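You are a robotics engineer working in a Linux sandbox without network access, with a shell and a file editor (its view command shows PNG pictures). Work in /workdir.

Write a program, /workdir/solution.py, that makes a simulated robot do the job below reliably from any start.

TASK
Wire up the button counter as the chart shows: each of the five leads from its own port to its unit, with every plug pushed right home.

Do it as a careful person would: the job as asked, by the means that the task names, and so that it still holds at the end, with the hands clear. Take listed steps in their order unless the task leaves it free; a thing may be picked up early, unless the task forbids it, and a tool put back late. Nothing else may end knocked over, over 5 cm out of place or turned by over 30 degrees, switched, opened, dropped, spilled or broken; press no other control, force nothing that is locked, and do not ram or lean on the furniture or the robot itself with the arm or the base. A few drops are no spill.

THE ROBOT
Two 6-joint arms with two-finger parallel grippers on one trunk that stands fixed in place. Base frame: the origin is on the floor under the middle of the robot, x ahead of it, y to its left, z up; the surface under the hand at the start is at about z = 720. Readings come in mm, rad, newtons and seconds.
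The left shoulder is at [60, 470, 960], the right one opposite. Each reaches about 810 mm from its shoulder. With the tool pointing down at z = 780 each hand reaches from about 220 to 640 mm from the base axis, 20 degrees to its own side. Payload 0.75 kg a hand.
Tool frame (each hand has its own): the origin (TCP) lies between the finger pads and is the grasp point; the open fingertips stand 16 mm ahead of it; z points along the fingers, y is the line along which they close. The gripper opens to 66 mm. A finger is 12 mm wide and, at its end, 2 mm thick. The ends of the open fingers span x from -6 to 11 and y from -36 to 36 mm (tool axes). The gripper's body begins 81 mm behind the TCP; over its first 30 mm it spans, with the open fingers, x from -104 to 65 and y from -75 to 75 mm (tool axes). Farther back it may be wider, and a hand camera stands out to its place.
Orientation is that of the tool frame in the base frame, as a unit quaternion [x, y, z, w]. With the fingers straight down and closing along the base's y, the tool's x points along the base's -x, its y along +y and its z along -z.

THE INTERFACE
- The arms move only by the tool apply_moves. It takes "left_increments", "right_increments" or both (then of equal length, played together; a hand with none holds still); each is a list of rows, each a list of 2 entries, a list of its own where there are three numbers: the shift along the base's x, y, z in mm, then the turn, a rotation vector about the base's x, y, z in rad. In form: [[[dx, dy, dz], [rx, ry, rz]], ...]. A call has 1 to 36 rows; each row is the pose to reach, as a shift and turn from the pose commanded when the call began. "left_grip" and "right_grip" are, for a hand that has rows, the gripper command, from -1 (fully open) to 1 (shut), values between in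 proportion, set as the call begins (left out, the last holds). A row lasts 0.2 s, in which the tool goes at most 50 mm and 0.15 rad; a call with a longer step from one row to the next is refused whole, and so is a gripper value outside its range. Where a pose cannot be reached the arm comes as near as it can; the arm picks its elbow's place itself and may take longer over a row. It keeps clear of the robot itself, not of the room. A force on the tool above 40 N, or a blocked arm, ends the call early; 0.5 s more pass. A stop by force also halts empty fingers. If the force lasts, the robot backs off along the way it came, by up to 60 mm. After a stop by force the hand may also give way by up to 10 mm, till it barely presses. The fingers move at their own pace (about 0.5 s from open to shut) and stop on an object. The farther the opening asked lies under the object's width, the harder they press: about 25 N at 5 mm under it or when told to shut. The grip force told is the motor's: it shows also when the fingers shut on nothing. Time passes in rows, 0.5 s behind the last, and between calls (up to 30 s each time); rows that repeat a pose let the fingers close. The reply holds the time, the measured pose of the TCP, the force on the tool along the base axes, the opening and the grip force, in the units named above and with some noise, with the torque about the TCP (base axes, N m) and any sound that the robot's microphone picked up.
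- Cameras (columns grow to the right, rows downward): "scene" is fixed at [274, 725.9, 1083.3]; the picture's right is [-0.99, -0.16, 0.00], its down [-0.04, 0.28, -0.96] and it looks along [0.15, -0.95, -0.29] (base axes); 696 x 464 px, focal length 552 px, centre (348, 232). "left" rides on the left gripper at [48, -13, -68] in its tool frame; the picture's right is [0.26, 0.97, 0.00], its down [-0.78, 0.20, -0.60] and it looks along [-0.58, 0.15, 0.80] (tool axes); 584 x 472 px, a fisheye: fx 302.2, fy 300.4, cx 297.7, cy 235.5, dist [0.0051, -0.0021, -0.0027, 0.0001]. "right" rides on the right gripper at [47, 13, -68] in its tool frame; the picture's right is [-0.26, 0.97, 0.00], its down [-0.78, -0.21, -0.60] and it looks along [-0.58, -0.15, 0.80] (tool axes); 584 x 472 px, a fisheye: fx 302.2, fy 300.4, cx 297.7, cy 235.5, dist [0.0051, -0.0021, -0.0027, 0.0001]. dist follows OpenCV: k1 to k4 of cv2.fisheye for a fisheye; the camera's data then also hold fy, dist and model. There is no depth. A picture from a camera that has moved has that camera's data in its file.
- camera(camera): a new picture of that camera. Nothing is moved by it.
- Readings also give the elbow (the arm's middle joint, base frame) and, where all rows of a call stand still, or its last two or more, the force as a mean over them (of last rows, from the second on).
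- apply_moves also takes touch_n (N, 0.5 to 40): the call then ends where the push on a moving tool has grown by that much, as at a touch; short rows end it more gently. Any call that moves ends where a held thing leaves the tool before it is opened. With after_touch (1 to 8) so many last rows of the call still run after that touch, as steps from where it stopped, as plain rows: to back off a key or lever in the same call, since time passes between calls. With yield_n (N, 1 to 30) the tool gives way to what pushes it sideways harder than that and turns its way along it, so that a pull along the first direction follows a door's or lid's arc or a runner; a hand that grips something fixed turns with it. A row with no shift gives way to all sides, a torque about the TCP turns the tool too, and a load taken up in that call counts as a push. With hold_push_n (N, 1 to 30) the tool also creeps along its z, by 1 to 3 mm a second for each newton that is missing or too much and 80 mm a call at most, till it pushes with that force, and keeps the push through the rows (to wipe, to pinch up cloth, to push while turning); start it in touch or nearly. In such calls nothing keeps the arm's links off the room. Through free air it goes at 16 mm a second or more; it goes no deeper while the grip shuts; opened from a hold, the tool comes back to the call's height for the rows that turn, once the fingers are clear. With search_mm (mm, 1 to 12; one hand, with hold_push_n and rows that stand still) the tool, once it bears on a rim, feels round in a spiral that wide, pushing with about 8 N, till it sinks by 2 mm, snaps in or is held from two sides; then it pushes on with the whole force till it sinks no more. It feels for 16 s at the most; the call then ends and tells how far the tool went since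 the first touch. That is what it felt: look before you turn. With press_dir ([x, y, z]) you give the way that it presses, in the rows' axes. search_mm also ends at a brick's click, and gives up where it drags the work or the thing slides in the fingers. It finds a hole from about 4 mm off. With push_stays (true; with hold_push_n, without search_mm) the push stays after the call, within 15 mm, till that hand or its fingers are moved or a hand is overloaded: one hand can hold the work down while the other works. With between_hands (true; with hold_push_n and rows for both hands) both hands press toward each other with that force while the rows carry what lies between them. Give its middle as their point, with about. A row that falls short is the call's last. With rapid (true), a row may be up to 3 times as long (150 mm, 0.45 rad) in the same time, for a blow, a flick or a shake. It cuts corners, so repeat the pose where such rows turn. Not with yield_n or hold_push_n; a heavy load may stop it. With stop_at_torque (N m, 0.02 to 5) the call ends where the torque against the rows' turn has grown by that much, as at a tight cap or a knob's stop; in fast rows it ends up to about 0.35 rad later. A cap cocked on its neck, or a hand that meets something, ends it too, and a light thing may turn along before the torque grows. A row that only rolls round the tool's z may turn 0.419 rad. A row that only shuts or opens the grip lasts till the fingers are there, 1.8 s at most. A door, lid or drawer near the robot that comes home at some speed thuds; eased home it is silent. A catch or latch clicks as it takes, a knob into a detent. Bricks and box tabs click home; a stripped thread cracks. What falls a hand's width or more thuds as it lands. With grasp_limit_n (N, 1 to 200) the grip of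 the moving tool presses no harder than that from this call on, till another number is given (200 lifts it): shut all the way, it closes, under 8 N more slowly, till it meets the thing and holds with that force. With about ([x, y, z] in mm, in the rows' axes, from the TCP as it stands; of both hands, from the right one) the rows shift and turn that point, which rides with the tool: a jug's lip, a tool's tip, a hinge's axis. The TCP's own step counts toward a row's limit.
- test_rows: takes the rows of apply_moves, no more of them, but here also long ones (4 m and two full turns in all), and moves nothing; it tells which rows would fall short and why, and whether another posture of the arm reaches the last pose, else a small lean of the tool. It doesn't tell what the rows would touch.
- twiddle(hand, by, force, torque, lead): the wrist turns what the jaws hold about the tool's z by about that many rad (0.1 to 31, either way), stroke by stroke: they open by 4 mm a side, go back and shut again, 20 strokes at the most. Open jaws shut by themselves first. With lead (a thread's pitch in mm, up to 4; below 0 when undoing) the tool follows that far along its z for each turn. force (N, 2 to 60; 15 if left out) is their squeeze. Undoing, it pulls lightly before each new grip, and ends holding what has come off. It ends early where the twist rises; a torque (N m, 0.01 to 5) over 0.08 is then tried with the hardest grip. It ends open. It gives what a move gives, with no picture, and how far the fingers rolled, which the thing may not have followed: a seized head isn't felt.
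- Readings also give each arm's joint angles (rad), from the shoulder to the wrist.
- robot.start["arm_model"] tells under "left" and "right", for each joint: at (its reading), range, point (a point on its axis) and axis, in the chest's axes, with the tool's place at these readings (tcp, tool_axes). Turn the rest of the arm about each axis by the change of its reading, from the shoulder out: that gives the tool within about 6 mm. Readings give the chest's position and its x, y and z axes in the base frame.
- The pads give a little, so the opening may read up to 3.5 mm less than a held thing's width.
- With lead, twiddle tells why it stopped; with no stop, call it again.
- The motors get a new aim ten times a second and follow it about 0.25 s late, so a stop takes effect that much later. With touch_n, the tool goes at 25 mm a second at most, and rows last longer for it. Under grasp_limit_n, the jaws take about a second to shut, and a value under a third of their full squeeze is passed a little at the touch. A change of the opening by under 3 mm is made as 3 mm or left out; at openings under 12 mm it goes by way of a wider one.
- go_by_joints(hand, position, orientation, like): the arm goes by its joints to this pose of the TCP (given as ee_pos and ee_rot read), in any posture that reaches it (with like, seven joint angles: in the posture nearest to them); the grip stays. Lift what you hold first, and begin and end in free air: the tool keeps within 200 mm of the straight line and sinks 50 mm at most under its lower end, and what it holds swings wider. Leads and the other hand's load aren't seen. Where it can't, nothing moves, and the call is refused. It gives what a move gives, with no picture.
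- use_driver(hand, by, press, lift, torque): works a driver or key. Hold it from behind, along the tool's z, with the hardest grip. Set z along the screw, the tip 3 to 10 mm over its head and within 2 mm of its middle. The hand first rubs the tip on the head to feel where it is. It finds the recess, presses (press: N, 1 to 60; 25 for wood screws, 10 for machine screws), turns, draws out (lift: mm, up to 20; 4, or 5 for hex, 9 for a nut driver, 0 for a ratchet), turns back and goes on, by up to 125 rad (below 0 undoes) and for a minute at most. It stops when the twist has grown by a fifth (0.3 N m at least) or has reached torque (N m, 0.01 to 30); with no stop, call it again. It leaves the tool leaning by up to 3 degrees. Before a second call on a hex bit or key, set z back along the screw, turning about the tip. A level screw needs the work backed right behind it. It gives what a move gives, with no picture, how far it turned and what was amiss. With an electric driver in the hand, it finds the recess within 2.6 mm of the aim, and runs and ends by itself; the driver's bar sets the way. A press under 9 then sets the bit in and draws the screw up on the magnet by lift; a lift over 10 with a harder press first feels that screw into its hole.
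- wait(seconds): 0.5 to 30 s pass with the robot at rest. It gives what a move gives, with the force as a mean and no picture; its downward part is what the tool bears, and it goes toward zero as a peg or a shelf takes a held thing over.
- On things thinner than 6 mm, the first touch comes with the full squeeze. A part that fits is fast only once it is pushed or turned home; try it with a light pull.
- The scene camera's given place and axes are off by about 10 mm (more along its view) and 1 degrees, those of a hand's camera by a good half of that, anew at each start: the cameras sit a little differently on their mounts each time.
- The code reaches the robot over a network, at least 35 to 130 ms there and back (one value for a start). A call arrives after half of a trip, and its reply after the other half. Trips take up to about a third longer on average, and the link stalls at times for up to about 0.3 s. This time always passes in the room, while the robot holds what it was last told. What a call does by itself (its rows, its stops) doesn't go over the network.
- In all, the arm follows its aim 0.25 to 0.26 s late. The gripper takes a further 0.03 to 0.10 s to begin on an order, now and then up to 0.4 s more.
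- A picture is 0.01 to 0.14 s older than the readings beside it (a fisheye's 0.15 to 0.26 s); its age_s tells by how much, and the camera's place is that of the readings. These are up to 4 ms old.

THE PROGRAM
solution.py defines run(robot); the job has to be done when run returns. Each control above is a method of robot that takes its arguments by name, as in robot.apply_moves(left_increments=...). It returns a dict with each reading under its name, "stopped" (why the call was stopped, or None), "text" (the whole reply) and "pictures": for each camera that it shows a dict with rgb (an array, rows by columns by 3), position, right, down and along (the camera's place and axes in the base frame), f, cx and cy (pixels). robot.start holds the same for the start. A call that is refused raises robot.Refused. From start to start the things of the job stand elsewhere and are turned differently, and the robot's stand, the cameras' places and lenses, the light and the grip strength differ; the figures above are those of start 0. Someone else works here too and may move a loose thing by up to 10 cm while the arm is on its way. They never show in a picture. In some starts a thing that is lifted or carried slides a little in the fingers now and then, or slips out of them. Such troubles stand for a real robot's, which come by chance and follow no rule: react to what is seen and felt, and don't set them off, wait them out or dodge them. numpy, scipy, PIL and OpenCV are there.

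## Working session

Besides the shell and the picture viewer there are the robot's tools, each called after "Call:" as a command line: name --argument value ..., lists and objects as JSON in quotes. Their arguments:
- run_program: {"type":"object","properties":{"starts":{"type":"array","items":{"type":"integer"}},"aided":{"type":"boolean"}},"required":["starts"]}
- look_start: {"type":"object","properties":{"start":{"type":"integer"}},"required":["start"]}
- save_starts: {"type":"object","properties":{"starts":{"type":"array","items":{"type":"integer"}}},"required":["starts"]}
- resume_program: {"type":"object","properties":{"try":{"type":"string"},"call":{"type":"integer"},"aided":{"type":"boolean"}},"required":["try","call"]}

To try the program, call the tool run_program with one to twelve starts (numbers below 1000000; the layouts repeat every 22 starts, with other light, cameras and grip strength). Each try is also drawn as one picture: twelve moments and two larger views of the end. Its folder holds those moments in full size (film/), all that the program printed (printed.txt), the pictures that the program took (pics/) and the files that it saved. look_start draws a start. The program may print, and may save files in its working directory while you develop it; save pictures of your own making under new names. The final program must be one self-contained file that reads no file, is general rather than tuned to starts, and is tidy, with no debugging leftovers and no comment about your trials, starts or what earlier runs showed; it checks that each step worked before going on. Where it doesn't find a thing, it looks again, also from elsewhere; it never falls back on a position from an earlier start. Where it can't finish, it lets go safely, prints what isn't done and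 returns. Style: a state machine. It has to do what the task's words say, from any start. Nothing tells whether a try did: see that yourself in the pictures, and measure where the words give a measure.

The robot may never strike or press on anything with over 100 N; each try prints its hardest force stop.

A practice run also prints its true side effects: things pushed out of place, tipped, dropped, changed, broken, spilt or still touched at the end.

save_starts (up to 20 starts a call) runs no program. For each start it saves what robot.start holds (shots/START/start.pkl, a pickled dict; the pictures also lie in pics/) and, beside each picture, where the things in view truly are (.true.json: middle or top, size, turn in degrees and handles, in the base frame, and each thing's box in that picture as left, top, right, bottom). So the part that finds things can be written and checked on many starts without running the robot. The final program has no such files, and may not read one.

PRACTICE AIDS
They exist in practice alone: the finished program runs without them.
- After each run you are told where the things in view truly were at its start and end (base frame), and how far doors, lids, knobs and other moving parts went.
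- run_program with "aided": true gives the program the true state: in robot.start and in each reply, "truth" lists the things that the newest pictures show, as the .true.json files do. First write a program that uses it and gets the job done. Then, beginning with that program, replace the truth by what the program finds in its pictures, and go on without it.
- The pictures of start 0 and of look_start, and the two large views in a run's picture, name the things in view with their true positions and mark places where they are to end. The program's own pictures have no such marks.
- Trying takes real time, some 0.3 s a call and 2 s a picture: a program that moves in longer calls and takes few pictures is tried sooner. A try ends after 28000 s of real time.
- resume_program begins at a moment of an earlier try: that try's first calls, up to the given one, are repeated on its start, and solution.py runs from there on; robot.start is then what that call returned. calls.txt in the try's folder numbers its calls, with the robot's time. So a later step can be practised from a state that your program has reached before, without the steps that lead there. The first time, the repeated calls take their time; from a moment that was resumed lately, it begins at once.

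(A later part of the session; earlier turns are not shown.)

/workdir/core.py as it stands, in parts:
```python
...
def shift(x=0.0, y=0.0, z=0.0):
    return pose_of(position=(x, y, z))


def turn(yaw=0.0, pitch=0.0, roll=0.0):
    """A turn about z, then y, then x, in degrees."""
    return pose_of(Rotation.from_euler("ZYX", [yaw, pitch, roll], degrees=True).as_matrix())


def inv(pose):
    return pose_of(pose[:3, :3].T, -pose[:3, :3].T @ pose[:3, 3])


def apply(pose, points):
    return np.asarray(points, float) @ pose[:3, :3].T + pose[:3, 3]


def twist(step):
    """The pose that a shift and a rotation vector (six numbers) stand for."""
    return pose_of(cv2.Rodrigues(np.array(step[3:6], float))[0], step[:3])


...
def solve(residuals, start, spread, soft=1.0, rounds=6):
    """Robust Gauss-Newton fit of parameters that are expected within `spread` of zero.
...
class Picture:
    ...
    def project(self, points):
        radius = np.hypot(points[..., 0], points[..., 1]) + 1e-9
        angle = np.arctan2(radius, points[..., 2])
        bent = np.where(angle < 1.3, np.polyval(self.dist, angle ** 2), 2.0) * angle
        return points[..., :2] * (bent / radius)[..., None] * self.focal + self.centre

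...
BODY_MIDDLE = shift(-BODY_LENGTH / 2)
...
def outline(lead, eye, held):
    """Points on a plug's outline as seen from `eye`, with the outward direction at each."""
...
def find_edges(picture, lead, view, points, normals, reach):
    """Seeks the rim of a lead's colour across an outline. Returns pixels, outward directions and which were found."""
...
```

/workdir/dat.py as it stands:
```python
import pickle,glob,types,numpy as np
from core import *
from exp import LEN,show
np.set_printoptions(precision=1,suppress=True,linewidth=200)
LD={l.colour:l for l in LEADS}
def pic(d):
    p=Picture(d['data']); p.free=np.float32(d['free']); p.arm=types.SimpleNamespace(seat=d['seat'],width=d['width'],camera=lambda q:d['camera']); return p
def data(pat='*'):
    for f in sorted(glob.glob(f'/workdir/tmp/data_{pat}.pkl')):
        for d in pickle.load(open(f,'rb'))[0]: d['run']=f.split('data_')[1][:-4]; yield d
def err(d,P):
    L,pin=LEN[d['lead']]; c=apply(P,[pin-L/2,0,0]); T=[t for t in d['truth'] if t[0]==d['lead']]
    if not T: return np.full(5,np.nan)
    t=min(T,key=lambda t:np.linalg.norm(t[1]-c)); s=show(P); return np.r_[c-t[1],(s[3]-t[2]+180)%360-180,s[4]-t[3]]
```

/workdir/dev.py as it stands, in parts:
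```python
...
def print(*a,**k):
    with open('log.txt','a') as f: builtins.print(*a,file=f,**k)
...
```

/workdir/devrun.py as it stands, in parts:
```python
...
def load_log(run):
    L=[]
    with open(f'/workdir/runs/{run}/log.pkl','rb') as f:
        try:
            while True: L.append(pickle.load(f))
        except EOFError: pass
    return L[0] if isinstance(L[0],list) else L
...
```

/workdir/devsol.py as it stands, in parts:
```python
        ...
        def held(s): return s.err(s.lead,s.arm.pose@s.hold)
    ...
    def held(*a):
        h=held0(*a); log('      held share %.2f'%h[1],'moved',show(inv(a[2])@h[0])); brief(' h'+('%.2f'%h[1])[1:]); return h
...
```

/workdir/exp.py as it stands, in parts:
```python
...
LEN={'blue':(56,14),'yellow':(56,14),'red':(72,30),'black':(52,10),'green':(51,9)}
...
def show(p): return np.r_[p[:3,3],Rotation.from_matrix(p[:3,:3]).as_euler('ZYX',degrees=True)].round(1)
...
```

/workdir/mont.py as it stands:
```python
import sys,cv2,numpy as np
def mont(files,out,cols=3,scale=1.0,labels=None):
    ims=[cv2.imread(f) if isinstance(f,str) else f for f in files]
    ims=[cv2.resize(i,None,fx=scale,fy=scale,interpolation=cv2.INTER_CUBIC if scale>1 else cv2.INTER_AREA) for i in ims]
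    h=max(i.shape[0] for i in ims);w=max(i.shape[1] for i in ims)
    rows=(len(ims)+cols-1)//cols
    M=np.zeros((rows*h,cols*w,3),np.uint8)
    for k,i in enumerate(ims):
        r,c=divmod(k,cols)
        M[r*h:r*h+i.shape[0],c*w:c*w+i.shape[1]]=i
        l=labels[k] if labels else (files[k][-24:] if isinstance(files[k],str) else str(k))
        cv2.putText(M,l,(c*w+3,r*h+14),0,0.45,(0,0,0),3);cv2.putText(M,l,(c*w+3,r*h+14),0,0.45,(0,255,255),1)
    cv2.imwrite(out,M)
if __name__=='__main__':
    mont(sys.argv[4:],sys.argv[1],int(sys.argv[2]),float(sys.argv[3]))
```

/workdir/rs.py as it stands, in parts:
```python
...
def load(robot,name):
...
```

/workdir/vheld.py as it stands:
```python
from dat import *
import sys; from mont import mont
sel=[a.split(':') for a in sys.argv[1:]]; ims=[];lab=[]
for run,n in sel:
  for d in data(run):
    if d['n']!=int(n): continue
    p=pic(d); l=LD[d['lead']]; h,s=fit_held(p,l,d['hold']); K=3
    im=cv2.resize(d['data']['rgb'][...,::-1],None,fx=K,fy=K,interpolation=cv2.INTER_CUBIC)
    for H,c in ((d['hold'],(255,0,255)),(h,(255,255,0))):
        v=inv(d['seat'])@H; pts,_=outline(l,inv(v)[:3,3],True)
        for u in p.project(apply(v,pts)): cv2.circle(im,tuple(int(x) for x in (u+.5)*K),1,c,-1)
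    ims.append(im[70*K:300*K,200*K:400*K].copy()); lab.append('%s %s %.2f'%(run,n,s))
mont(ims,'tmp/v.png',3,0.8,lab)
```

```bash
cd /workdir && sed -n '/^ 332 choose/,/^ 37[0-9] /p' runs/026_start10/log.txt | cut -c1-150 | head -30; sed -n '/^ 369 choose/,/^ 4[45][0-9] /p' runs/026_start11/log.txt | grep -E "F 7|present|held" | cut -c1-150;  sed -n '/^ 256 choose/,/^ 33[0-9] /p' runs/026_start21/log.txt | grep -E "F 7|present|held" | cut -c1-150; sed -n '/^ 220 choose/,/^ 27[0-9] /p' runs/026_start16/log.txt | grep -E "F 7|F 25|present|held|grasp" | cut -c1-150; sed -n '/^ 409 choose/,$p' runs/026_start15/log.txt | grep -E "gap|F " | cut -c1-150; python3 vheld.py 026_start20:281 026_start20:309 026_start18:431
```

```text
 332 choose   -> approach green [-201, 151, -41, 104, 1, -3] 1.97 right (11, 26, 0, 0, 0.7) PRINT direct slide [  5. -19.] err [0.5, -0.9, -1.5, 0.0, 
 332 approach -> grasp 
      shut 16.0 26.8
 335 grasp    -> lift w 16.0/26 err [ 1.8 -0.   0.  -0.7 -0. ] roll 0 pads [-12.2   0.    1.5]
 339 lift     -> present 
      held share 0.83 moved [-0.6 -0.1 -3.1  0.5  0.6  0. ]
 343 present  -> line_up w 16.0/27 err [-0.2 -0.1 -2.3 -0.4  0.2] roll 0 pads [-11.6   0.2   4.4]
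 345 line_up  -> enter 
      F 4s [ 1.6 -0.9  0.8] err [ 0.8  0.2 -1.6 -0.1  0.2] [-7.1 -3.7  0.7]  
      F 7s [ 3.4 -0.8  1.4] err [ 0.6 -0.7 -1.1 -0.1 -5. ] [-9.6 -5.1 -0.7]  
      F 8s [ 3.8 -0.6  1.2] err [ 1.  -0.6 -1.2 -0.1 -4.7] [-12.1  -5.    3.5]  
      F 11w [ 5.4 -0.3  1.5] err [ 1.6 -0.2 -1.   0.7 -6.1] [-13.8  -3.5   1.7]  
 352 enter    -> push 
      F 10w [5.6 0.1 1.6] err [ 0.8  0.2 -1.8  0.8 -5.8] [-15.7  -5.    2.1]  
      F 13w [5.7 0.2 1.5] err [ 0.9  0.3 -1.8  0.6 -5.6] [-19.7  -4.1   4.1]  
      F 16w [6.6 0.2 1.6] err [ 0.8  0.2 -0.9  1.  -6. ] [-15.9  -0.2   1.3]  
      F 19w [6.8 0.2 1.6] err [ 1.  -0.6 -0.8  0.6 -5.8] [-22.2  -1.8   2. ]  
      F 22w [ 7.  -0.2  1.8] err [ 1.2 -1.  -1.6  0.6 -5.8] [-28.4  -5.    2.6]  
      F 25w [7.9 0.1 2. ] err [ 2.1  0.3 -1.5  0.6 -6.9] [-32.9  -7.2   1. ]  
      F 25w [ 8.8 -0.   2.2] err [ 3.   0.1 -1.3  0.8 -6.9] [-31.1  -4.1   1.4]  
      F 25w [16.3 -0.1  5.6] err [ 9.5 -0.1  2.7  1.  -5.8] [-25.4  -2.   -0.6]  
 356 push     -> back_off 
      call 366 miss 3.7 [-44.8 -37.2  22.2] [ 0.3  0.4 -1.2]  stopped in row 4 (right hand): the held thing left the tool; the commanded pose  
 364 back_off -> present 
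 366 present  -> set_down w 0.0/22 err [-26.1  -0.2   3.4   7.3   0.5] roll 0 pads [-11.6   0.2   4.4]
 366 set_down -> recover 
 366 recover  -> survey 
      call 369 miss 9.1 [-147.2  -55.3  217.3] [ 1.6  0.2 -2. ]   
 368 survey   -> choose blu(-104,255,43) red(-172,-114,-108) gre(-156,-48,73)?!
 384 choose   -> inspect red [-177, -130, -39, -108, -3, 0] 1.81 right (5, 18, -10, 0, 0.7) FEEDER move slide [ 6. 19.] err [0.6, 2.1, -0.6, -0.3, -7.
 376 lift     -> present 
      held share 0.91 moved [ 0.2  0.5 -0.1 -0.5  0.8 -0. ]
 380 present  -> line_up w 15.8/32 err [ 0.1  0.4 -0.   0.4  0.6] roll 0 pads [-17.   -0.7   0.2]
      F 7s [ 0.5 -0.9  0.5] err [ 0.7  0.2 -0.9  0.5  1.2] [-13.3  -2.    3. ]  
 398 back_off -> present 
      held share 0.91 moved [-0.1 -0.   0.  -0.2  0.  -0. ]
 400 present  -> line_up w 15.8/33 err [ 0.6 -0.   0.8 -0.3  1.5] roll 0 pads [-16.9  -0.7   0.2]
      F 7s [ 0.5 -0.6  2.5] err [ 0.7  0.3 -0.9 -0.1  1.3] [-15.8  -2.3   6.8]  
 412 back_off -> present 
      held share 0.93 moved [-0.1 -0.   0.1 -0.  -0.1  0. ]
 414 present  -> line_up w 15.8/33 err [-0.3  0.6 -0.  -0.2  1.6] roll 0 pads [-16.8  -0.7   0.1]
      F 7s [ 0.4 -0.7  4.1] err [ 0.6  0.3 -0.4 -0.1  1. ] [-14.6  -1.8   5. ]  
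 429 back_off -> present 
      held share 0.93 moved [-0.1  0.   0.1  0.  -0.1  0. ]
 431 present  -> line_up w 15.8/32 err [-0.2 -0.4 -0.  -0.1  0.6] roll 0 pads [-16.8  -0.7   0.1]
      F 7s [ 0.5 -1.4 -1.3] err [ 0.7  0.5 -0.8  0.   1.1] [-15.3  -2.    1.4]  
 263 lift     -> present 
      held share 0.76 moved [ 2.2 -2.   1.7 -0.2 -0.6  0. ]
 267 present  -> line_up w 16.1/27 err [ 0.6 -1.3 -1.  -0.3  0.2] roll 0 pads [-20.3   1.9   1.1]
      F 7s [ 1.  -1.1  2. ] err [ 1.2 -0.9 -1.4 -0.3  0.4] [-17.8  -8.1   4.1]  
 276 back_off -> present 
      held share 0.83 moved [-0.1 -0.1  0.1 -0.4 -0.4  0. ]
 278 present  -> line_up w 16.1/28 err [ 0.9 -0.8 -0.2 -0.5 -0.7] roll 0 pads [-20.2   1.9   1.2]
      F 7s [ 0.9 -0.9  2.3] err [ 1.1 -0.9 -1.1 -0.2  0.2] [-15.3  -6.6   2.4]  
 296 back_off -> present 
      held share 0.80 moved [-0.1  0.1  0.   0.1 -0.1  0. ]
 298 present  -> line_up w 16.1/28 err [ 0.9 -1.1 -0.2 -0.7 -0.2] roll 0 pads [-20.1   1.8   1.2]
      F 7s [ 0.7 -0.6  1.9] err [ 0.9 -1.6 -1.5 -0.1  0.1] [-13.8  -5.7   0.6]  
 307 back_off -> present 
      held share 0.89 moved [-0.2 -0.  -1.  -0.2  3.3 -0. ]
 309 present  -> line_up w 16.1/28 err [ 1.1 -0.4 -0.8 -0.2  0.2] roll 0 pads [-20.    1.8   1. ]
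      F 7s [ 3.6 -1.2  1.2] err [ 0.8 -1.2 -0.4 -1.  -3.1] [-13.9  -7.9   2.3]  
 220 approach -> grasp 
 223 grasp    -> lift w 11.8/33 err [ 1.  -0.5  0.  -0.2 -0. ] roll 15 pads [-23.    0.   -0.9]
 227 lift     -> present 
      held share 0.72 moved [ 1.8 -1.1 -2.1  0.1 -2.6 -0. ]
 231 present  -> line_up w 11.8/32 err [ 2.8 -0.3 -2.8 -0.6 -2.4] roll 15 pads [-24.7   1.1   2.3]
      F 7s [3.6 0.8 2.4] err [ 3.3  0.7 -4.1  0.2 -3. ] [-17.4  -9.8   3.6]  
      F 25w [4.8 3.7 3.2] err [ 4.5  0.5 -3.2  0.5 -4.9] [-15.4   5.7   1.5]  
      F 25w [5.4 4.4 3.2] err [ 5.1  0.  -3.5 -0.2 -5.4] [-16.    5.1   0.5]  
      F 25w [5.7 4.5 3.1] err [ 5.4  0.2 -3.3  0.8 -5.9] [-17.7   4.7   2. ]  
 250 back_off -> present 
      held share 0.70 moved [-3.2  0.6 -0.2  0.2  4.1  0. ]
 252 present  -> line_up w 11.8/33 err [ 0.8  0.  -2.   1.9 -2.2] roll 15 pads [-21.6   0.6   1. ]
      F 7s [ 2.1 -0.2  1.6] err [ 1.8 -0.2 -2.8 -0.1 -1.8] [-17.   -8.6   3. ]  
      gap battery 1.5 -0.0 true [0.7 0.1 0.5 0.  3. ]
      F 10w [10.3 -1.  -0.4] err [ 1.  -0.9  0.1  0.1  2.9] [-15.6   1.7  -3.2]  
      F 13w [10.5 -1.  -0.5] err [ 1.2 -1.  -0.1  0.2  2.9] [-21.5   0.8  -1.1]  
      F 13w [10.6 -0.9 -0.5] err [ 1.3 -1.  -0.1  0.3  1.9] [-20.4   1.2  -1.4]  
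      gap battery 1.5 0.4 true [0.7 0.1 0.5 0.  2. ]
      gap label printer 0.4 -0.5 true [ 0.2 -0.1 -0.5  1.   0. ]
      gap start key 0.4 -0.6 true [  -0.3   -0.1   -0.5 -178.     0. ]
      gap START -0.3 -1.1 true [-0.3  0.  -0.5  1.   0. ]
      gap PRINT 0.6 0.2 true [ 0.2  0.  -0.5  0.   1. ]
      gap POWER 3.9 0.6 true [-0.3  0.  -0.5  0.   1. ]
      F 10w [ 7.   0.3 -0.4] err [-3.3  0.6 -0.9 -0.5  0.9] [-7.7  5.1 -1. ]  
      F 13w [ 7.1  0.7 -0.3] err [-3.2  0.8 -1.  -0.3  0.7] [-10.9   4.3  -0.5]  
      F 16w [ 7.1  0.8 -0.4] err [-3.2  1.  -0.9 -0.5 -0.1] [-15.8   2.7   2. ]  
      F 16w [7.4 0.7 0.1] err [-2.9  1.  -0.4 -0.7  0.1] [-16.    2.4   0.6]  
      gap POWER -0.1 -0.4 true [-0.3  0.  -0.5  0.   0. ]
      gap FEEDER -0.3 0.1 true [-0.3  0.  -0.5 -1.   0. ]
      gap GATE 0.8 1.1 true [-0.3  1.  -0.5 -1.   0. ]
      gap light gate 0.2 0.7 true [-0.3  0.1 -0.5 -1.   1. ]
      gap bowl feeder 0.2 0.4 true [-0.3 -0.2 -0.5  0.   0. ]
```

```bash
cd /workdir && (python3 dataset.py 026_start11 026_start12 026_start15 026_start21 > tmp/d1.txt 2>&1 & python3 dataset.py 026_start16 026_start19 026_start10 > tmp/d2.txt 2>&1; wait); grep -h _start tmp/d1.txt tmp/d2.txt | cut -c1-200 | paste -s
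cat > mkheld.py <<'E'
from dat import *
H=[]; last=None
for d in data():
    if d['who'][0]=='present':
        if not (last and last[0]==d['run'] and last[1] in('enter','line_up','present')): H.append(d)
    last=(d['run'],d['who'][0])
pickle.dump(H,open('tmp/held.pkl','wb')); print(len(H))
E
python3 mkheld.py
```

```text
026_start11 125	026_start12 148	026_start15 95	026_start21 118	026_start16 114	026_start19 106	026_start10 487
226
```

View /workdir/tmp/v.png

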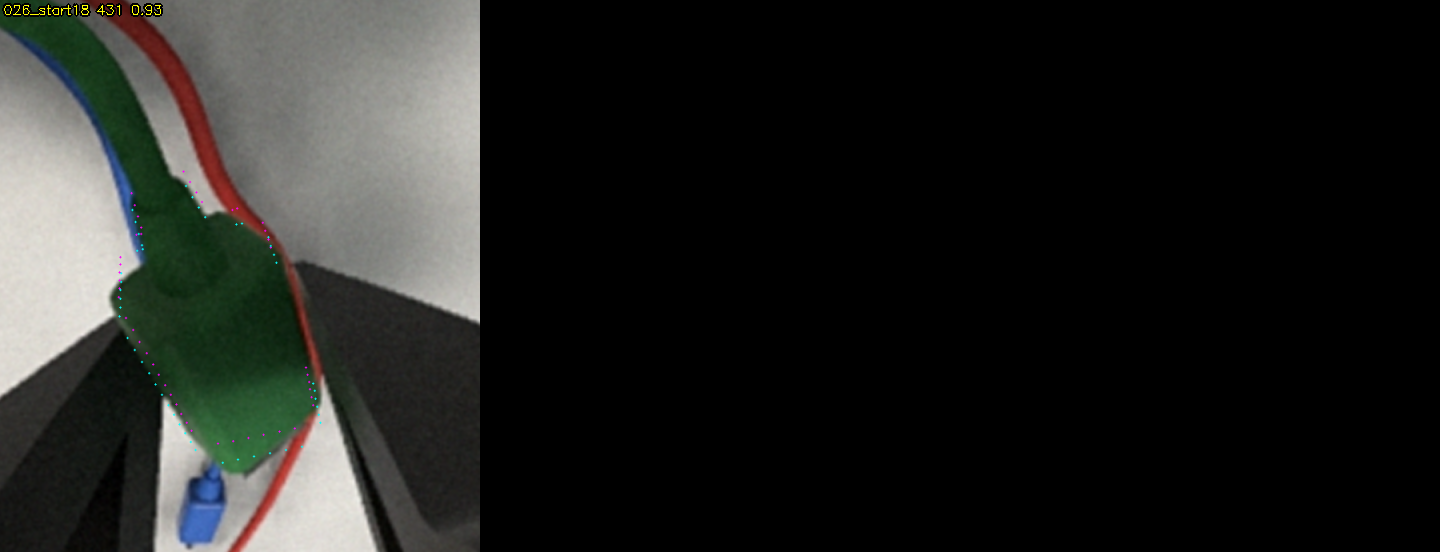

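```bash
cd /workdir && cat > theld3.py <<'E'
from dat import *
import core,sys
H=pickle.load(open('tmp/held.pkl','rb'))
def tiperr(d,h):
    l=LD[d['lead']]; e=err(d,d['pose']@h); L=LEN[d['lead']][0]/2
    yaw=e[3] if abs(e[3])<6 and d['width']>11.5 and d['width']<l.width else 0
    return np.array([e[0],e[1]+L*np.radians(yaw),e[2]-L*np.radians(e[4])])
def fp(picture,camera,lead,guess,spread,blur,start=None):
    step, spread = np.zeros(7) if start is None else start, np.r_[spread[:3], np.radians(spread[3:]), blur]
    plug=lambda x: guess @ BODY_MIDDLE @ twist(x) @ inv(BODY_MIDDLE)
    scale = picture.focal[0] / np.linalg.norm((inv(camera) @ guess @ BODY_MIDDLE)[:3, 3])
    for reach in np.maximum(np.round(np.array([5, 3.5, 2, 1, 0.6]) * scale), 2):
        view = inv(camera) @ plug(step)
        points, normals = outline(lead, inv(view)[:3, 3], True)
        pixels, outward, found = find_edges(picture, lead, view, points, normals, reach)
        if found.sum() < 8: return guess, 0.0, step
        noise = max(0.8, 0.2 * reach)
        def residuals(x):
            misses = picture.project(apply(inv(camera) @ plug(x), points)) - pixels
            return ((misses * outward).sum(1)[found] + x[6]) / noise
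        step, _, misfit = solve(residuals, step, spread, soft=1.0, rounds=3)
    return plug(step), float((misfit * noise < 0.9).sum() / len(points)), step
def variant(sx,sz,sp,blur,syaw=1):
    def f(p,l,hold):
        w=p.arm.width; fits=[]
        for roll in ((90,) if w<11.45 else (0,) if w<l.width else (-35,35)):
            s=[sx,1.2,sz,12 if roll%90 else 1,sp,syaw]
            if roll==90: s=[sx,sz,1.2,1,syaw,sp]
            P,sh,st=fp(p,p.arm.seat,l,hold@turn(0,0,roll),s,blur); fits.append((P@turn(0,0,np.degrees(np.arctan2(P[1,2],P[1,1]))),sh))
        return max(fits,key=lambda f:f[1])
    return f
V={'prior':lambda p,l,h:(h,1),'now':fit_held,'a':variant(.7,.7,3,.2),'b':variant(1.5,.7,3,.2),'c':variant(1.5,.7,3,.6),'d':variant(1.5,1.2,3,.6),'e':variant(1,.4,3,.6),'f':variant(1.5,.7,3,1.5),'g':variant(1,.7,1.5,.6)}
if __name__=='__main__':
  R={k:[] for k in V}; ok=[]
  for d in H:
    p=pic(d); l=LD[d['lead']]
    if not np.abs(err(d,d['pose']@d['hold'])[:3]).max()<10 or (d['run'],d['n'])==('025_start2',321): continue
    ok.append(d)
    for k,f in V.items(): h,s=f(p,l,d['hold']); R[k].append(np.r_[tiperr(d,h),s])
  np.set_printoptions(precision=2)
  for k in V:
    a=np.array(R[k]); r=np.hypot(a[:,1],a[:,2]); print('%6s'%k,'mean',a.mean(0),'std',a.std(0),'>1.5: %d >2.2: %d >3: %d'%((r>1.5).sum(),(r>2.2).sum(),(r>3).sum()))
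  pickle.dump((R,[(d['run'],d['n'],d['lead'],d['width'],d['side']) for d in ok]),open('tmp/R.pkl','wb'))
E
time python3 theld3.py
```

```text
 prior mean [ 0.18 -0.04 -0.26  1.  ] std [1.57 1.   1.06 0.  ] >1.5: 69 >2.2: 23 >3: 9
   now mean [ 0.07  0.1  -0.47  0.79] std [0.99 0.64 0.89 0.1 ] >1.5: 43 >2.2: 13 >3: 1
     a mean [ 0.1   0.1  -0.52  0.77] std [1.12 0.64 0.88 0.12] >1.5: 49 >2.2: 11 >3: 1
     b mean [ 0.06  0.11 -0.49  0.78] std [1.07 0.66 0.78 0.12] >1.5: 41 >2.2: 8 >3: 1
     c mean [ 0.08  0.11 -0.51  0.78] std [1.23 0.66 0.75 0.12] >1.5: 39 >2.2: 10 >3: 1
     d mean [ 0.16  0.11 -0.56  0.78] std [1.09 0.65 0.75 0.11] >1.5: 41 >2.2: 7 >3: 0
     e mean [ 0.03  0.1  -0.49  0.78] std [1.29 0.65 0.81 0.12] >1.5: 42 >2.2: 11 >3: 2
     f mean [ 0.08  0.1  -0.49  0.78] std [1.25 0.65 0.76 0.12] >1.5: 40 >2.2: 11 >3: 1
     g mean [ 0.1   0.1  -0.51  0.78] std [1.18 0.66 0.72 0.12] >1.5: 36 >2.2: 10 >3: 1
real	0m36.630s
user	0m35.726s
sys	0m1.003s
```

```bash
cd /workdir && cat > t1.py <<'E'
from theld3 import *
from devrun import load_log
from mont import mont
R,ok=pickle.load(open('tmp/R.pkl','rb'))
for i,o in enumerate(ok):
    if max(np.hypot(R[k][i][1],R[k][i][2]+.5) for k in('now','d'))>1.9: print(o,*['%s %s'%(k,R[k][i]) for k in('prior','now','d','g')])
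D=list(data('026_start20')); seat=[d for d in D if d['side']=='left'][-1]['seat']; L=load_log('026_start20')
d=dict(data=L[281][2]['pictures']['left'],free=np.ones((472,584)),seat=seat,width=10.8,camera=None); p=pic(d); l=LD['red']
hold=inv(shift(-16.5,0,-0.2)@turn(0,180-18)@shift(-3,0,-14)); ims=[]
for k in('now','a','d'):
    h,s=V[k](p,l,hold); print(k,s,show(inv(hold)@h)); K=4
    im=cv2.resize(np.uint8(np.clip(d['data']['rgb'][...,::-1]*1.5,0,255)),None,fx=K,fy=K,interpolation=cv2.INTER_CUBIC)
    for Hh,c in ((hold,(255,0,255)),(h,(255,255,0))):
        v=inv(seat)@Hh@turn(0,0,90); pts,_=outline(l,inv(v)[:3,3],True)
        for u in p.project(apply(v,pts)): cv2.circle(im,tuple(int(x) for x in (u+.5)*K),2,c,-1)
    ims.append(im[110*K:280*K,250*K:370*K].copy())
mont(ims,'tmp/v.png',3,0.8)
E
python3 t1.py
```

```text
('023_start3', 165, 'blue', 12.0, 'left') prior [ 3.4 -1.  -1.6  1. ] now [ 3.5  2.2 -0.2  0.8] d [ 3.5  2.2 -0.3  0.8] g [ 3.7  2.2 -0.6  0.8]
('024_start0', 292, 'blue', 16.3, 'left') prior [ 2.2  0.8 -0.6  1. ] now [ 0.3  0.7 -0.3  0.7] d [3.7 2.  0.5 0.4] g [2.9 0.6 0.3 0.4]
('024_start1', 51, 'yellow', 12.0, 'right') prior [-0.9  0.2  1.4  1. ] now [2.7 0.9 1.  0.8] d [0.2 1.3 1.9 0.8] g [-0.1  1.5  1.9  0.7]
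('024_start1', 212, 'red', 11.0, 'left') prior [ 7.6 -2.1 -0.6  1. ] now [ 0.7 -0.3  1.2  0.7] d [ 4.9 -0.1 -2.8  0.5] g [ 5.4 -0.2 -3.   0.5]
('024_start4', 273, 'red', 11.9, 'left') prior [-1.3  0.3 -0.7  1. ] now [-0.8  1.6 -2.2  0.9] d [-0.8  1.5 -2.   0.9] g [-1.   1.4 -1.7  0.9]
('025_start10', 133, 'red', 11.9, 'right') prior [ 1.1 -0.   2.5  1. ] now [ 0.7  1.1 -2.2  0.8] d [ 0.4  1.1 -1.8  0.8] g [ 0.1  1.  -1.   0.8]
('025_start10', 197, 'black', 12.4, 'right') prior [-1.2  0.8  1.   1. ] now [-0.5  1.   2.2  0.5] d [-1.8  0.8  1.   0.5] g [-2.   0.9  0.9  0.5]
('025_start10', 471, 'green', 15.8, 'right') prior [ 0.2 -0.2  0.5  1. ] now [-0.2 -0.2 -2.6  0.9] d [-0.9 -0.  -2.1  0.8] g [-1.5  0.2 -1.5  0.8]
('025_start2', 48, 'red', 12.0, 'right') prior [2.5 2.  2.2 1. ] now [ 1.4  1.9 -0.9  0.9] d [ 1.6  2.  -0.8  0.9] g [ 1.4  1.9 -0.5  0.9]
('025_start2', 133, 'yellow', 12.5, 'right') prior [1.8 2.7 0.6 1. ] now [ 1.   2.3 -0.2  0.6] d [ 0.2  2.4 -0.2  0.6] g [-0.1  2.4 -0.2  0.5]
('025_start6', 260, 'black', 11.8, 'right') prior [-0.6 -2.2  0.3  1. ] now [-2.5 -0.7  5.1  0.6] d [-2.4 -0.6 -0.5  0.6] g [-2.4 -0.6  0.1  0.6]
('026_start10', 212, 'red', 12.4, 'left') prior [ 1.3  1.3 -0.9  1. ] now [ 0.8  1.5 -1.7  0.5] d [ 0.8  1.5 -1.7  0.5] g [ 0.9  1.5 -1.4  0.5]
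('026_start10', 345, 'green', 16.0, 'right') prior [ 0.4 -0.4  0.7  1. ] now [-0.2 -0.3 -2.4  0.8] d [-0.7 -0.2 -2.1  0.8] g [-1.4 -0.1 -1.6  0.8]
('026_start12', 577, 'green', 15.8, 'right') prior [0.1 0.6 2.  1. ] now [-0.7 -0.1 -0.7  0.9] d [-0.5  0.1  2.   0.4] g [-0.2 -0.1  2.3  0.4]
('026_start15', 199, 'yellow', 11.9, 'right') prior [-3.4  0.  -3.8  1. ] now [-2.3  1.2 -1.7  0.8] d [-2.   1.2 -2.   0.8] g [-2.   1.1 -2.3  0.9]
('026_start15', 352, 'red', 11.9, 'left') prior [ 0.2 -3.5  0.3  1. ] now [-0.3 -1.8 -0.1  0.9] d [-0.6 -1.9  0.6  0.9] g [-0.8 -1.9  0.3  0.9]
('026_start16', 131, 'red', 11.8, 'left') prior [-1.7 -0.1  0.1  1. ] now [-1.3  0.6 -2.8  0.8] d [-2.3  0.4 -2.2  0.8] g [-2.8  0.2 -1.9  0.8]
('026_start21', 81, 'red', 12.0, 'left') prior [ 1.7  0.9 -2.   1. ] now [ 3.5  2.  -0.3  0.7] d [ 3.   1.5 -0.5  0.6] g [ 2.9  1.5 -0.6  0.6]
now 0.5869565217391305 [-1.7  4.6 -4.1  4.9 -0.  -0. ]
a 0.1956521739130435 [-0.6  2.8  0.3  0.7 -2.2 -0. ]
d 0.43478260869565216 [-2.9  3.3 -2.5  2.2 -0.6 -0. ]
```

View /workdir/tmp/v.png

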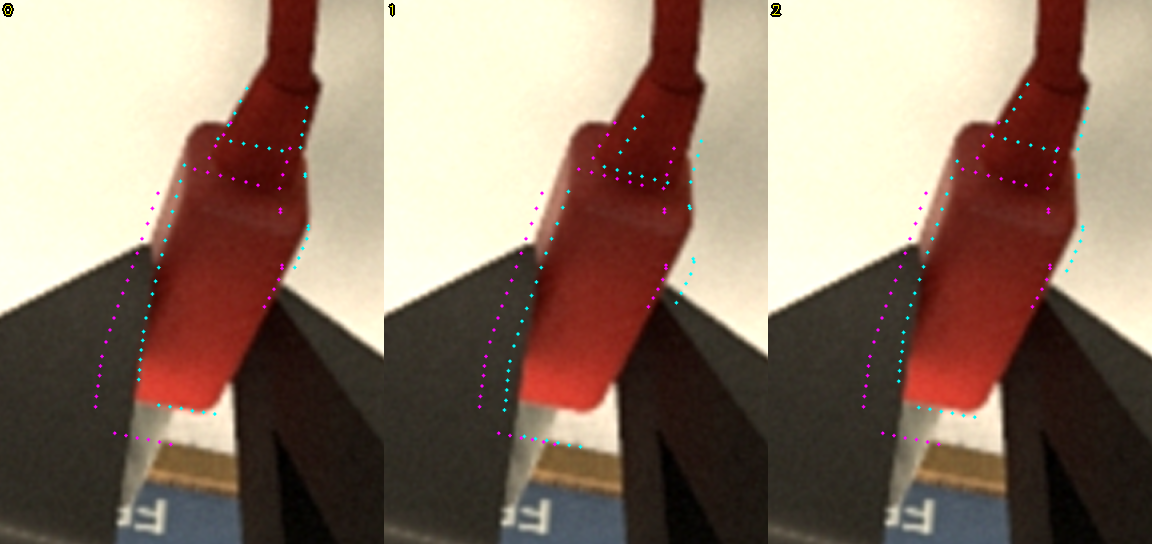

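```bash
cd /workdir && ls && wc -l src/*.py && cat build.sh && cat src/a_geometry.py src/b_board.py
```

```text
__pycache__
ba.py
boxes.py
brief.py
build.sh
core.py
cores
cut_log.py
dat.py
dataset.py
dev.py
devrun.py
devsol.py
exp.py
ffit.py
ffit2.py
font.py
fr.py
fr2.py
geo.py
kfit.py
kin.py
lagfit.py
lay.py
mkheld.py
mont.py
ortho.py
ortho2.py
ortho3.py
ov.py
pfit.py
pics
pv.py
reach.py
reg.py
rs.py
runs
sfm.py
shots
solution.py
src
start0
state.py
stiff.py
t1.py
tends.py
tfind.py
theld.py
theld2.py
theld3.py
thold.py
tlag.py
tmap.py
tmp
toff.py
tplan.py
tr.py
tseat.py
vheld.py
  119 src/a_geometry.py
  154 src/b_board.py
  321 src/c_arm.py
  342 src/d_plugs.py
  262 src/e_plan.py
  409 src/f_job.py
 1607 total
#!/bin/bash
cd /workdir; cat src/*.py > core.py
from itertools import groupby, product
from typing import NamedTuple

import cv2
import numpy as np
from scipy.spatial.transform import Rotation

# ---------------------------------------------------------------- geometry
# Lengths are in mm. A pose is a 4 x 4 matrix.

UP = np.array([0.0, 0.0, 1.0])


def pose_of(rotation=np.eye(3), position=(0, 0, 0)):
    pose = np.eye(4)
    pose[:3, :3], pose[:3, 3] = rotation, position
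    return pose


def shift(x=0.0, y=0.0, z=0.0):
    return pose_of(position=(x, y, z))


def turn(yaw=0.0, pitch=0.0, roll=0.0):
    """A turn about z, then y, then x, in degrees."""
    return pose_of(Rotation.from_euler("ZYX", [yaw, pitch, roll], degrees=True).as_matrix())


def inv(pose):
    return pose_of(pose[:3, :3].T, -pose[:3, :3].T @ pose[:3, 3])


def apply(pose, points):
    return np.asarray(points, float) @ pose[:3, :3].T + pose[:3, 3]


def twist(step):
    """The pose that a shift and a rotation vector (six numbers) stand for."""
    return pose_of(cv2.Rodrigues(np.array(step[3:6], float))[0], step[:3])


def untwist(pose):
    return np.r_[pose[:3, 3], Rotation.from_matrix(pose[:3, :3]).as_rotvec()]


def unit(vectors):
    return vectors / (np.linalg.norm(vectors, axis=-1, keepdims=True) + 1e-12)


def heading(pose):
    """The direction of a pose's x axis on the table, in degrees."""
    return np.degrees(np.arctan2(pose[1, 0], pose[0, 0]))


def solve(residuals, start, spread, soft=1.0, rounds=6):
    """Robust Gauss-Newton fit of parameters that are expected within `spread` of zero.

    `residuals` gives one row for each measurement, in units of its noise.
    Returns the parameters, their covariance and the size of each row's misfit.
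    """
    x, spread = np.array(start, float), np.asarray(spread, float)
    for _ in range(rounds):
        r = residuals(x)
        r = r.reshape(len(r), -1)
        weight = np.repeat(1 / (1 + (r ** 2).sum(1) / soft ** 2), r.shape[1])
        jac = np.array([(residuals(x + 1e-3 * step).ravel() - r.ravel()) * 1e3 for step in np.diag(spread)])
        normal = (jac * weight) @ jac.T + np.eye(len(x))
        x -= spread * np.linalg.solve(normal, (jac * weight) @ r.ravel() + x / spread)
    r = residuals(x)
    return x, np.linalg.inv(normal) * np.outer(spread, spread), np.linalg.norm(r.reshape(len(r), -1), axis=1)


class Picture:
    """A hand camera's picture with its fisheye lens. Points are given in the camera's own frame."""

    def __init__(self, data):
        self.rgb = data["rgb"].astype(np.float32)
        self.grey, self.tints = self.rgb.mean(2), {}
        self.focal = np.array([data["f"], data["fy"]])
        self.centre = np.array([data["cx"], data["cy"]])
        self.dist = np.r_[np.asarray(data["dist"])[::-1], 1.0]
        axes = Rotation.from_matrix(np.array([data["right"], data["down"], data["along"]]).T)
        self.read_pose = pose_of(axes.as_matrix(), data["position"])

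    def project(self, points):
        radius = np.hypot(points[..., 0], points[..., 1]) + 1e-9
        angle = np.arctan2(radius, points[..., 2])
        bent = np.where(angle < 1.3, np.polyval(self.dist, angle ** 2), 2.0) * angle
        return points[..., :2] * (bent / radius)[..., None] * self.focal + self.centre

    def rays(self, pixels):
        flat = (np.asarray(pixels, float) - self.centre) / self.focal
        bent = np.linalg.norm(flat, axis=-1, keepdims=True) + 1e-9
        angle = bent
        for _ in range(4):
            angle = bent / np.polyval(self.dist, angle ** 2)
        return np.concatenate([flat * np.sin(angle) / bent, np.cos(angle)], -1)

    def shows(self, pixels, margin=4):
        """Which pixels lie inside both the frame and the lens's circle."""
        size = np.array(self.grey.shape[::-1])
        inside = np.all((pixels >= margin) & (pixels < size - margin), -1)
        return inside & (np.linalg.norm(pixels - self.centre, axis=-1) < 1.04 * self.focal[0] - margin)

    def sample(self, pixels, image=None):
        pixels = np.ascontiguousarray(pixels, np.float32)
        return cv2.remap(self.grey if image is None else image, pixels, None, cv2.INTER_LINEAR,
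                         borderMode=cv2.BORDER_REPLICATE)


def summit(values):
    """The place of an array's highest value, to a fraction of a cell, and that value."""
    index = np.unravel_index(np.argmax(values), values.shape)
    place = np.array(index, float)
    for axis, i in enumerate(index):
        if 0 < i < values.shape[axis] - 1:
            a, b, c = (values[index[:axis] + (i + k,) + index[axis + 1:]] for k in (-1, 0, 1))
            place[axis] += 0.5 * (a - c) / min(a - 2 * b + c, -1e-9)
    return place, float(values[index])


# ---------------------------------------------------------------- the board
# Board frame: the origin is the mouth of the POWER port, x runs into the units' common
# front plane, y to the left and z up.

PORT_HEIGHT = 45.5

# Strokes of the capitals printed on the units: advance and polylines, in percent of their height.
GLYPHS = {
    "A": (105, [[14, 6, 52, 94, 91, 6], [30, 33, 75, 33]]),
    "B": (105, [[20, 8, 20, 92, 65, 92, 80, 84, 82, 66, 62, 52, 20, 52], [62, 52, 84, 42, 88, 26, 80, 13, 62, 8, 20, 8]]),
    "C": (105, [[88, 72, 76, 88, 55, 93, 32, 87, 19, 68, 16, 50, 19, 32, 32, 13, 55, 7, 77, 13, 89, 30]]),
    "D": (105, [[20, 8, 20, 92, 52, 92, 76, 83, 88, 62, 88, 38, 76, 17, 52, 8, 20, 8]]),
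    "E": (97, [[81, 92, 20, 92, 20, 8, 83, 8], [20, 51, 76, 51]]),
    "F": (89, [[75, 92, 20, 92, 20, 8], [20, 48, 73, 48]]),
    "G": (113, [[90, 74, 78, 88, 56, 93, 32, 87, 19, 68, 16, 50, 19, 32, 33, 13, 58, 7, 80, 12, 94, 22, 94, 44, 64, 44]]),
    "I": (42, [[21, 8, 21, 92]]),
    "L": (89, [[20, 92, 20, 8, 76, 8]]),
    "N": (105, [[19, 8, 19, 92, 27, 92, 78, 8, 86, 8, 86, 92]]),
    "O": (113, [[56, 93, 32, 87, 19, 68, 16, 50, 19, 32, 32, 13, 56, 7, 81, 13, 94, 32, 97, 50, 94, 68, 81, 87, 56, 93]]),
    "P": (97, [[20, 8, 20, 92, 60, 92, 77, 85, 82, 68, 77, 51, 60, 43, 20, 43]]),
    "R": (105, [[20, 8, 20, 92, 65, 92, 82, 85, 87, 70, 82, 54, 65, 46, 20, 46], [62, 46, 88, 8]]),
    "S": (97, [[78, 77, 68, 90, 48, 94, 27, 89, 18, 74, 26, 60, 48, 52, 72, 43, 81, 28, 72, 12, 48, 7, 25, 11, 15, 25]]),
    "T": (89, [[10, 92, 79, 92], [44, 92, 44, 8]]),
    "U": (105, [[19, 92, 19, 36, 26, 15, 52, 7, 79, 15, 86, 36, 86, 92]]),
    "W": (137, [[12, 92, 37, 8, 69, 92, 100, 8, 125, 92]]),
    "Y": (97, [[14, 92, 48, 44, 83, 92], [48, 44, 48, 8]]),
    " ": (40, []),
}
KERNING = {"AT": -11, "TA": -11, "TO": -3, "RY": -5}

# The print: text, middle (y, z), height of the letters, and +1 for light ink or -1 for dark.
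WORDS = [
    ("IN", 344.9, 17.6, 8.5, 1), ("FEEDER", 344.8, -22.7, 9.63, 1),
    ("OUT", 195.1, 17.65, 8.49, 1), ("GATE", 195.1, -22.7, 9.39, 1),
    ("GATE", 80.0, 17.7, 8.52, -1), ("FEEDER", 40.0, 17.65, 5.6, -1), ("POWER", 0.0, 17.65, 5.95, -1),
    ("PRINT", -39.9, 17.7, 7.54, -1), ("START", -80.0, 17.65, 6.98, -1), ("BUTTON COUNTER", 0.1, -22.75, 9.39, -1),
    ("OUT", -168.1, 17.65, 8.49, -1), ("START", -168.2, -22.75, 9.38, -1),
    ("USB", -268.1, 17.65, 8.49, 1), ("LABELS", -268.1, -22.7, 9.36, 1),
    ("OUT", -374.9, 17.65, 8.47, 1), ("BATTERY", -374.9, -22.7, 8.44, 1),
]

# What the hand has to keep clear of: the range in x and y and the top of the board, the units,
# the things that stand on them, the chart, and the sieve and spools beside the board.
OBSTACLES = np.array([
    [-9, 200, -420, 415, -33], [0, 200, -408, 400, 32], [25, 200, -310, -140, 65], [25, 200, 150, 400, 90],
    [8, 200, 285, 403, 90], [135, 300, -200, 200, 300], [-300, 0, 430, 600, -10], [-300, 100, 580, 900, 100],
])


class Panel:
    """The print on the units' fronts, by which a camera finds where it is."""

    CELL, LEFT, TOP = 0.125, 440.0, 50.0

    def __init__(self):
        self.ink = np.zeros((800, 7200), np.float32)
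        self.words, self.letters = [], []
        for text, y, z, height, sign in WORDS:
            scale = height / 100
            advances = [GLYPHS[c][0] + KERNING.get(text[i:i + 2], 0) for i, c in enumerate(text)]
            left = y + sum(advances) * scale / 2
            self.words.append((y, z, left - y + 0.5, height / 2 + 2))
            for letter, advance in zip(text, advances):
                width, strokes = GLYPHS[letter]
                for stroke in strokes:
                    self._draw(np.c_[left - np.array(stroke[::2]) * scale, z + (np.array(stroke[1::2]) - 50) * scale],
                               0.19 * height, sign)
                if strokes:
                    self.letters.append((left - width * scale / 2, z, max(width, 90) * scale / 2, height / 2 + 1.2))
                left -= advance * scale

    def _draw(self, line, thickness, sign):
        cells = np.round(([self.LEFT, self.TOP] - line) / self.CELL * 16).astype(np.int32)
        cv2.polylines(self.ink, [cells], False, sign, int(round(thickness / self.CELL)), shift=4)

    def _template(self, ys, zs, blur):
        """The print at these places, blurred by so many mm along y and z."""
        columns, rows = (self.LEFT - ys) / self.CELL, (self.TOP - zs) / self.CELL
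        c0, r0 = int(columns[0]) - 40, int(rows[0]) - 40
        patch = self.ink[r0:int(rows[-1]) + 42, c0:int(columns[-1]) + 42]
        patch = cv2.GaussianBlur(patch, (0, 0), blur[0] / self.CELL, sigmaY=blur[1] / self.CELL)
        return cv2.remap(patch, *np.meshgrid(np.float32(columns - c0), np.float32(rows - r0)), cv2.INTER_LINEAR)

    def _likeness(self, picture, view, mark, reach, cell):
        """How well a mark matches the picture at each shift within reach; None where it can't be seen."""
        y, z, half_width, half_height = mark
        probe = picture.project(apply(view, [[0, y, z], [0, y + 1, z], [0, y, z + 1]]))
        across, upward = probe[1] - probe[0], probe[2] - probe[0]
        area = abs(across[0] * upward[1] - across[1] * upward[0]) + 1e-9
        grain = np.array([np.linalg.norm(upward), np.linalg.norm(across)]) / area
        if not picture.shows(probe[0], 8) or grain.max() > 1.7:
            return None
        n = int(np.ceil(reach / cell))
        ny, nz = int(half_width / cell) + n, int(half_height / cell) + n
        ys, zs = y - cell * np.arange(-ny, ny + 1), z - cell * np.arange(-nz, nz + 1)
        plane = np.stack(np.broadcast_arrays(0.0, ys[None, :], zs[:, None]), -1)
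        seen = picture.sample(picture.project(apply(view, plane)))
        template = self._template(ys[n:-n], zs[n:-n], np.maximum(0.8 * grain, 0.5 * cell))
        return cv2.matchTemplate(seen, template, cv2.TM_CCOEFF_NORMED)

    def _match(self, picture, camera, marks, reach, cell, least):
        """The marks that are found within reach of where they are expected: board points and pixels."""
        view, points, places = inv(camera), [], []
        for mark in marks:
            likeness = self._likeness(picture, view, mark, reach, cell)
            if likeness is None:
                continue
            place, score = summit(likeness)
            n = len(likeness) // 2
            if score > least and np.abs(place - n).max() < n:
                points.append([0, mark[0], mark[1]])
                places.append([0, mark[0] - (place[1] - n) * cell, mark[1] - (place[0] - n) * cell])
        points, places = np.reshape(points, (-1, 3)), np.reshape(places, (-1, 3))
        return points, picture.project(apply(view, places))

    def vote(self, picture, camera, reach):
        """Slides the camera along the fronts to where most words agree. Returns their support and its pose."""
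        view = inv(camera)
        maps = [self._likeness(picture, view, word, reach, 1.0) for word in self.words]
        maps = [cv2.dilate(np.maximum(m - 0.4, 0), np.ones((5, 7))) * word[2] ** 0.5
                for m, word in zip(maps, self.words) if m is not None]
        if not maps:
            return 0.0, camera
        total = cv2.GaussianBlur(sum(maps), (0, 0), 1.5)
        place, support = summit(total)
        down, right = place - len(total) // 2
        return support, shift(0, right, down) @ camera

    def register(self, picture, camera, spread, stages):
        """Refines a camera's pose in the board frame. Returns it with the letters that bear it out.

        `spread` is how far off the pose may be (mm, rad); each stage names marks and how far to seek them.
        """
        step, points, pixels = np.zeros(6), np.zeros((0, 3)), np.zeros((0, 2))
        for marks, reach in stages:
            points, pixels = self._match(picture, camera @ twist(step), marks, reach, 0.25 + reach / 20, 0.72)
            if not len(points):
                continue
            for noise in (0.25 * reach + 1, 0.3):
                step, _, misfit = solve(
                    lambda x: (picture.project(apply(inv(camera @ twist(x)), points)) - pixels) / noise,
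                    step, np.repeat(spread, 3), soft=2.0, rounds=4)
            points, pixels = points[misfit < 4], pixels[misfit < 4]
        return camera @ twist(step), points, pixels

    def search(self, picture, camera):
        """Finds a camera's pose from a guess that may be many cm and some degrees off."""
        guesses = [shift(x, *camera[1:3, 3]) @ turn(yaw) @ pose_of(camera[:3, :3])
                   for x in np.minimum(camera[0, 3] + np.arange(-80, 81, 16), -60) for yaw in (-12, -6, 0, 6, 12)]
        votes = sorted((self.vote(picture, guess, 45) for guess in guesses), key=lambda v: -v[0])
        stages = [(self.words, 8), (self.words, 8), (self.letters, 3), (self.letters, 1.5)]
        return max((self.register(picture, v[1], (25, 0.1), stages) for v in votes[:4]), key=lambda f: len(f[1]))
```

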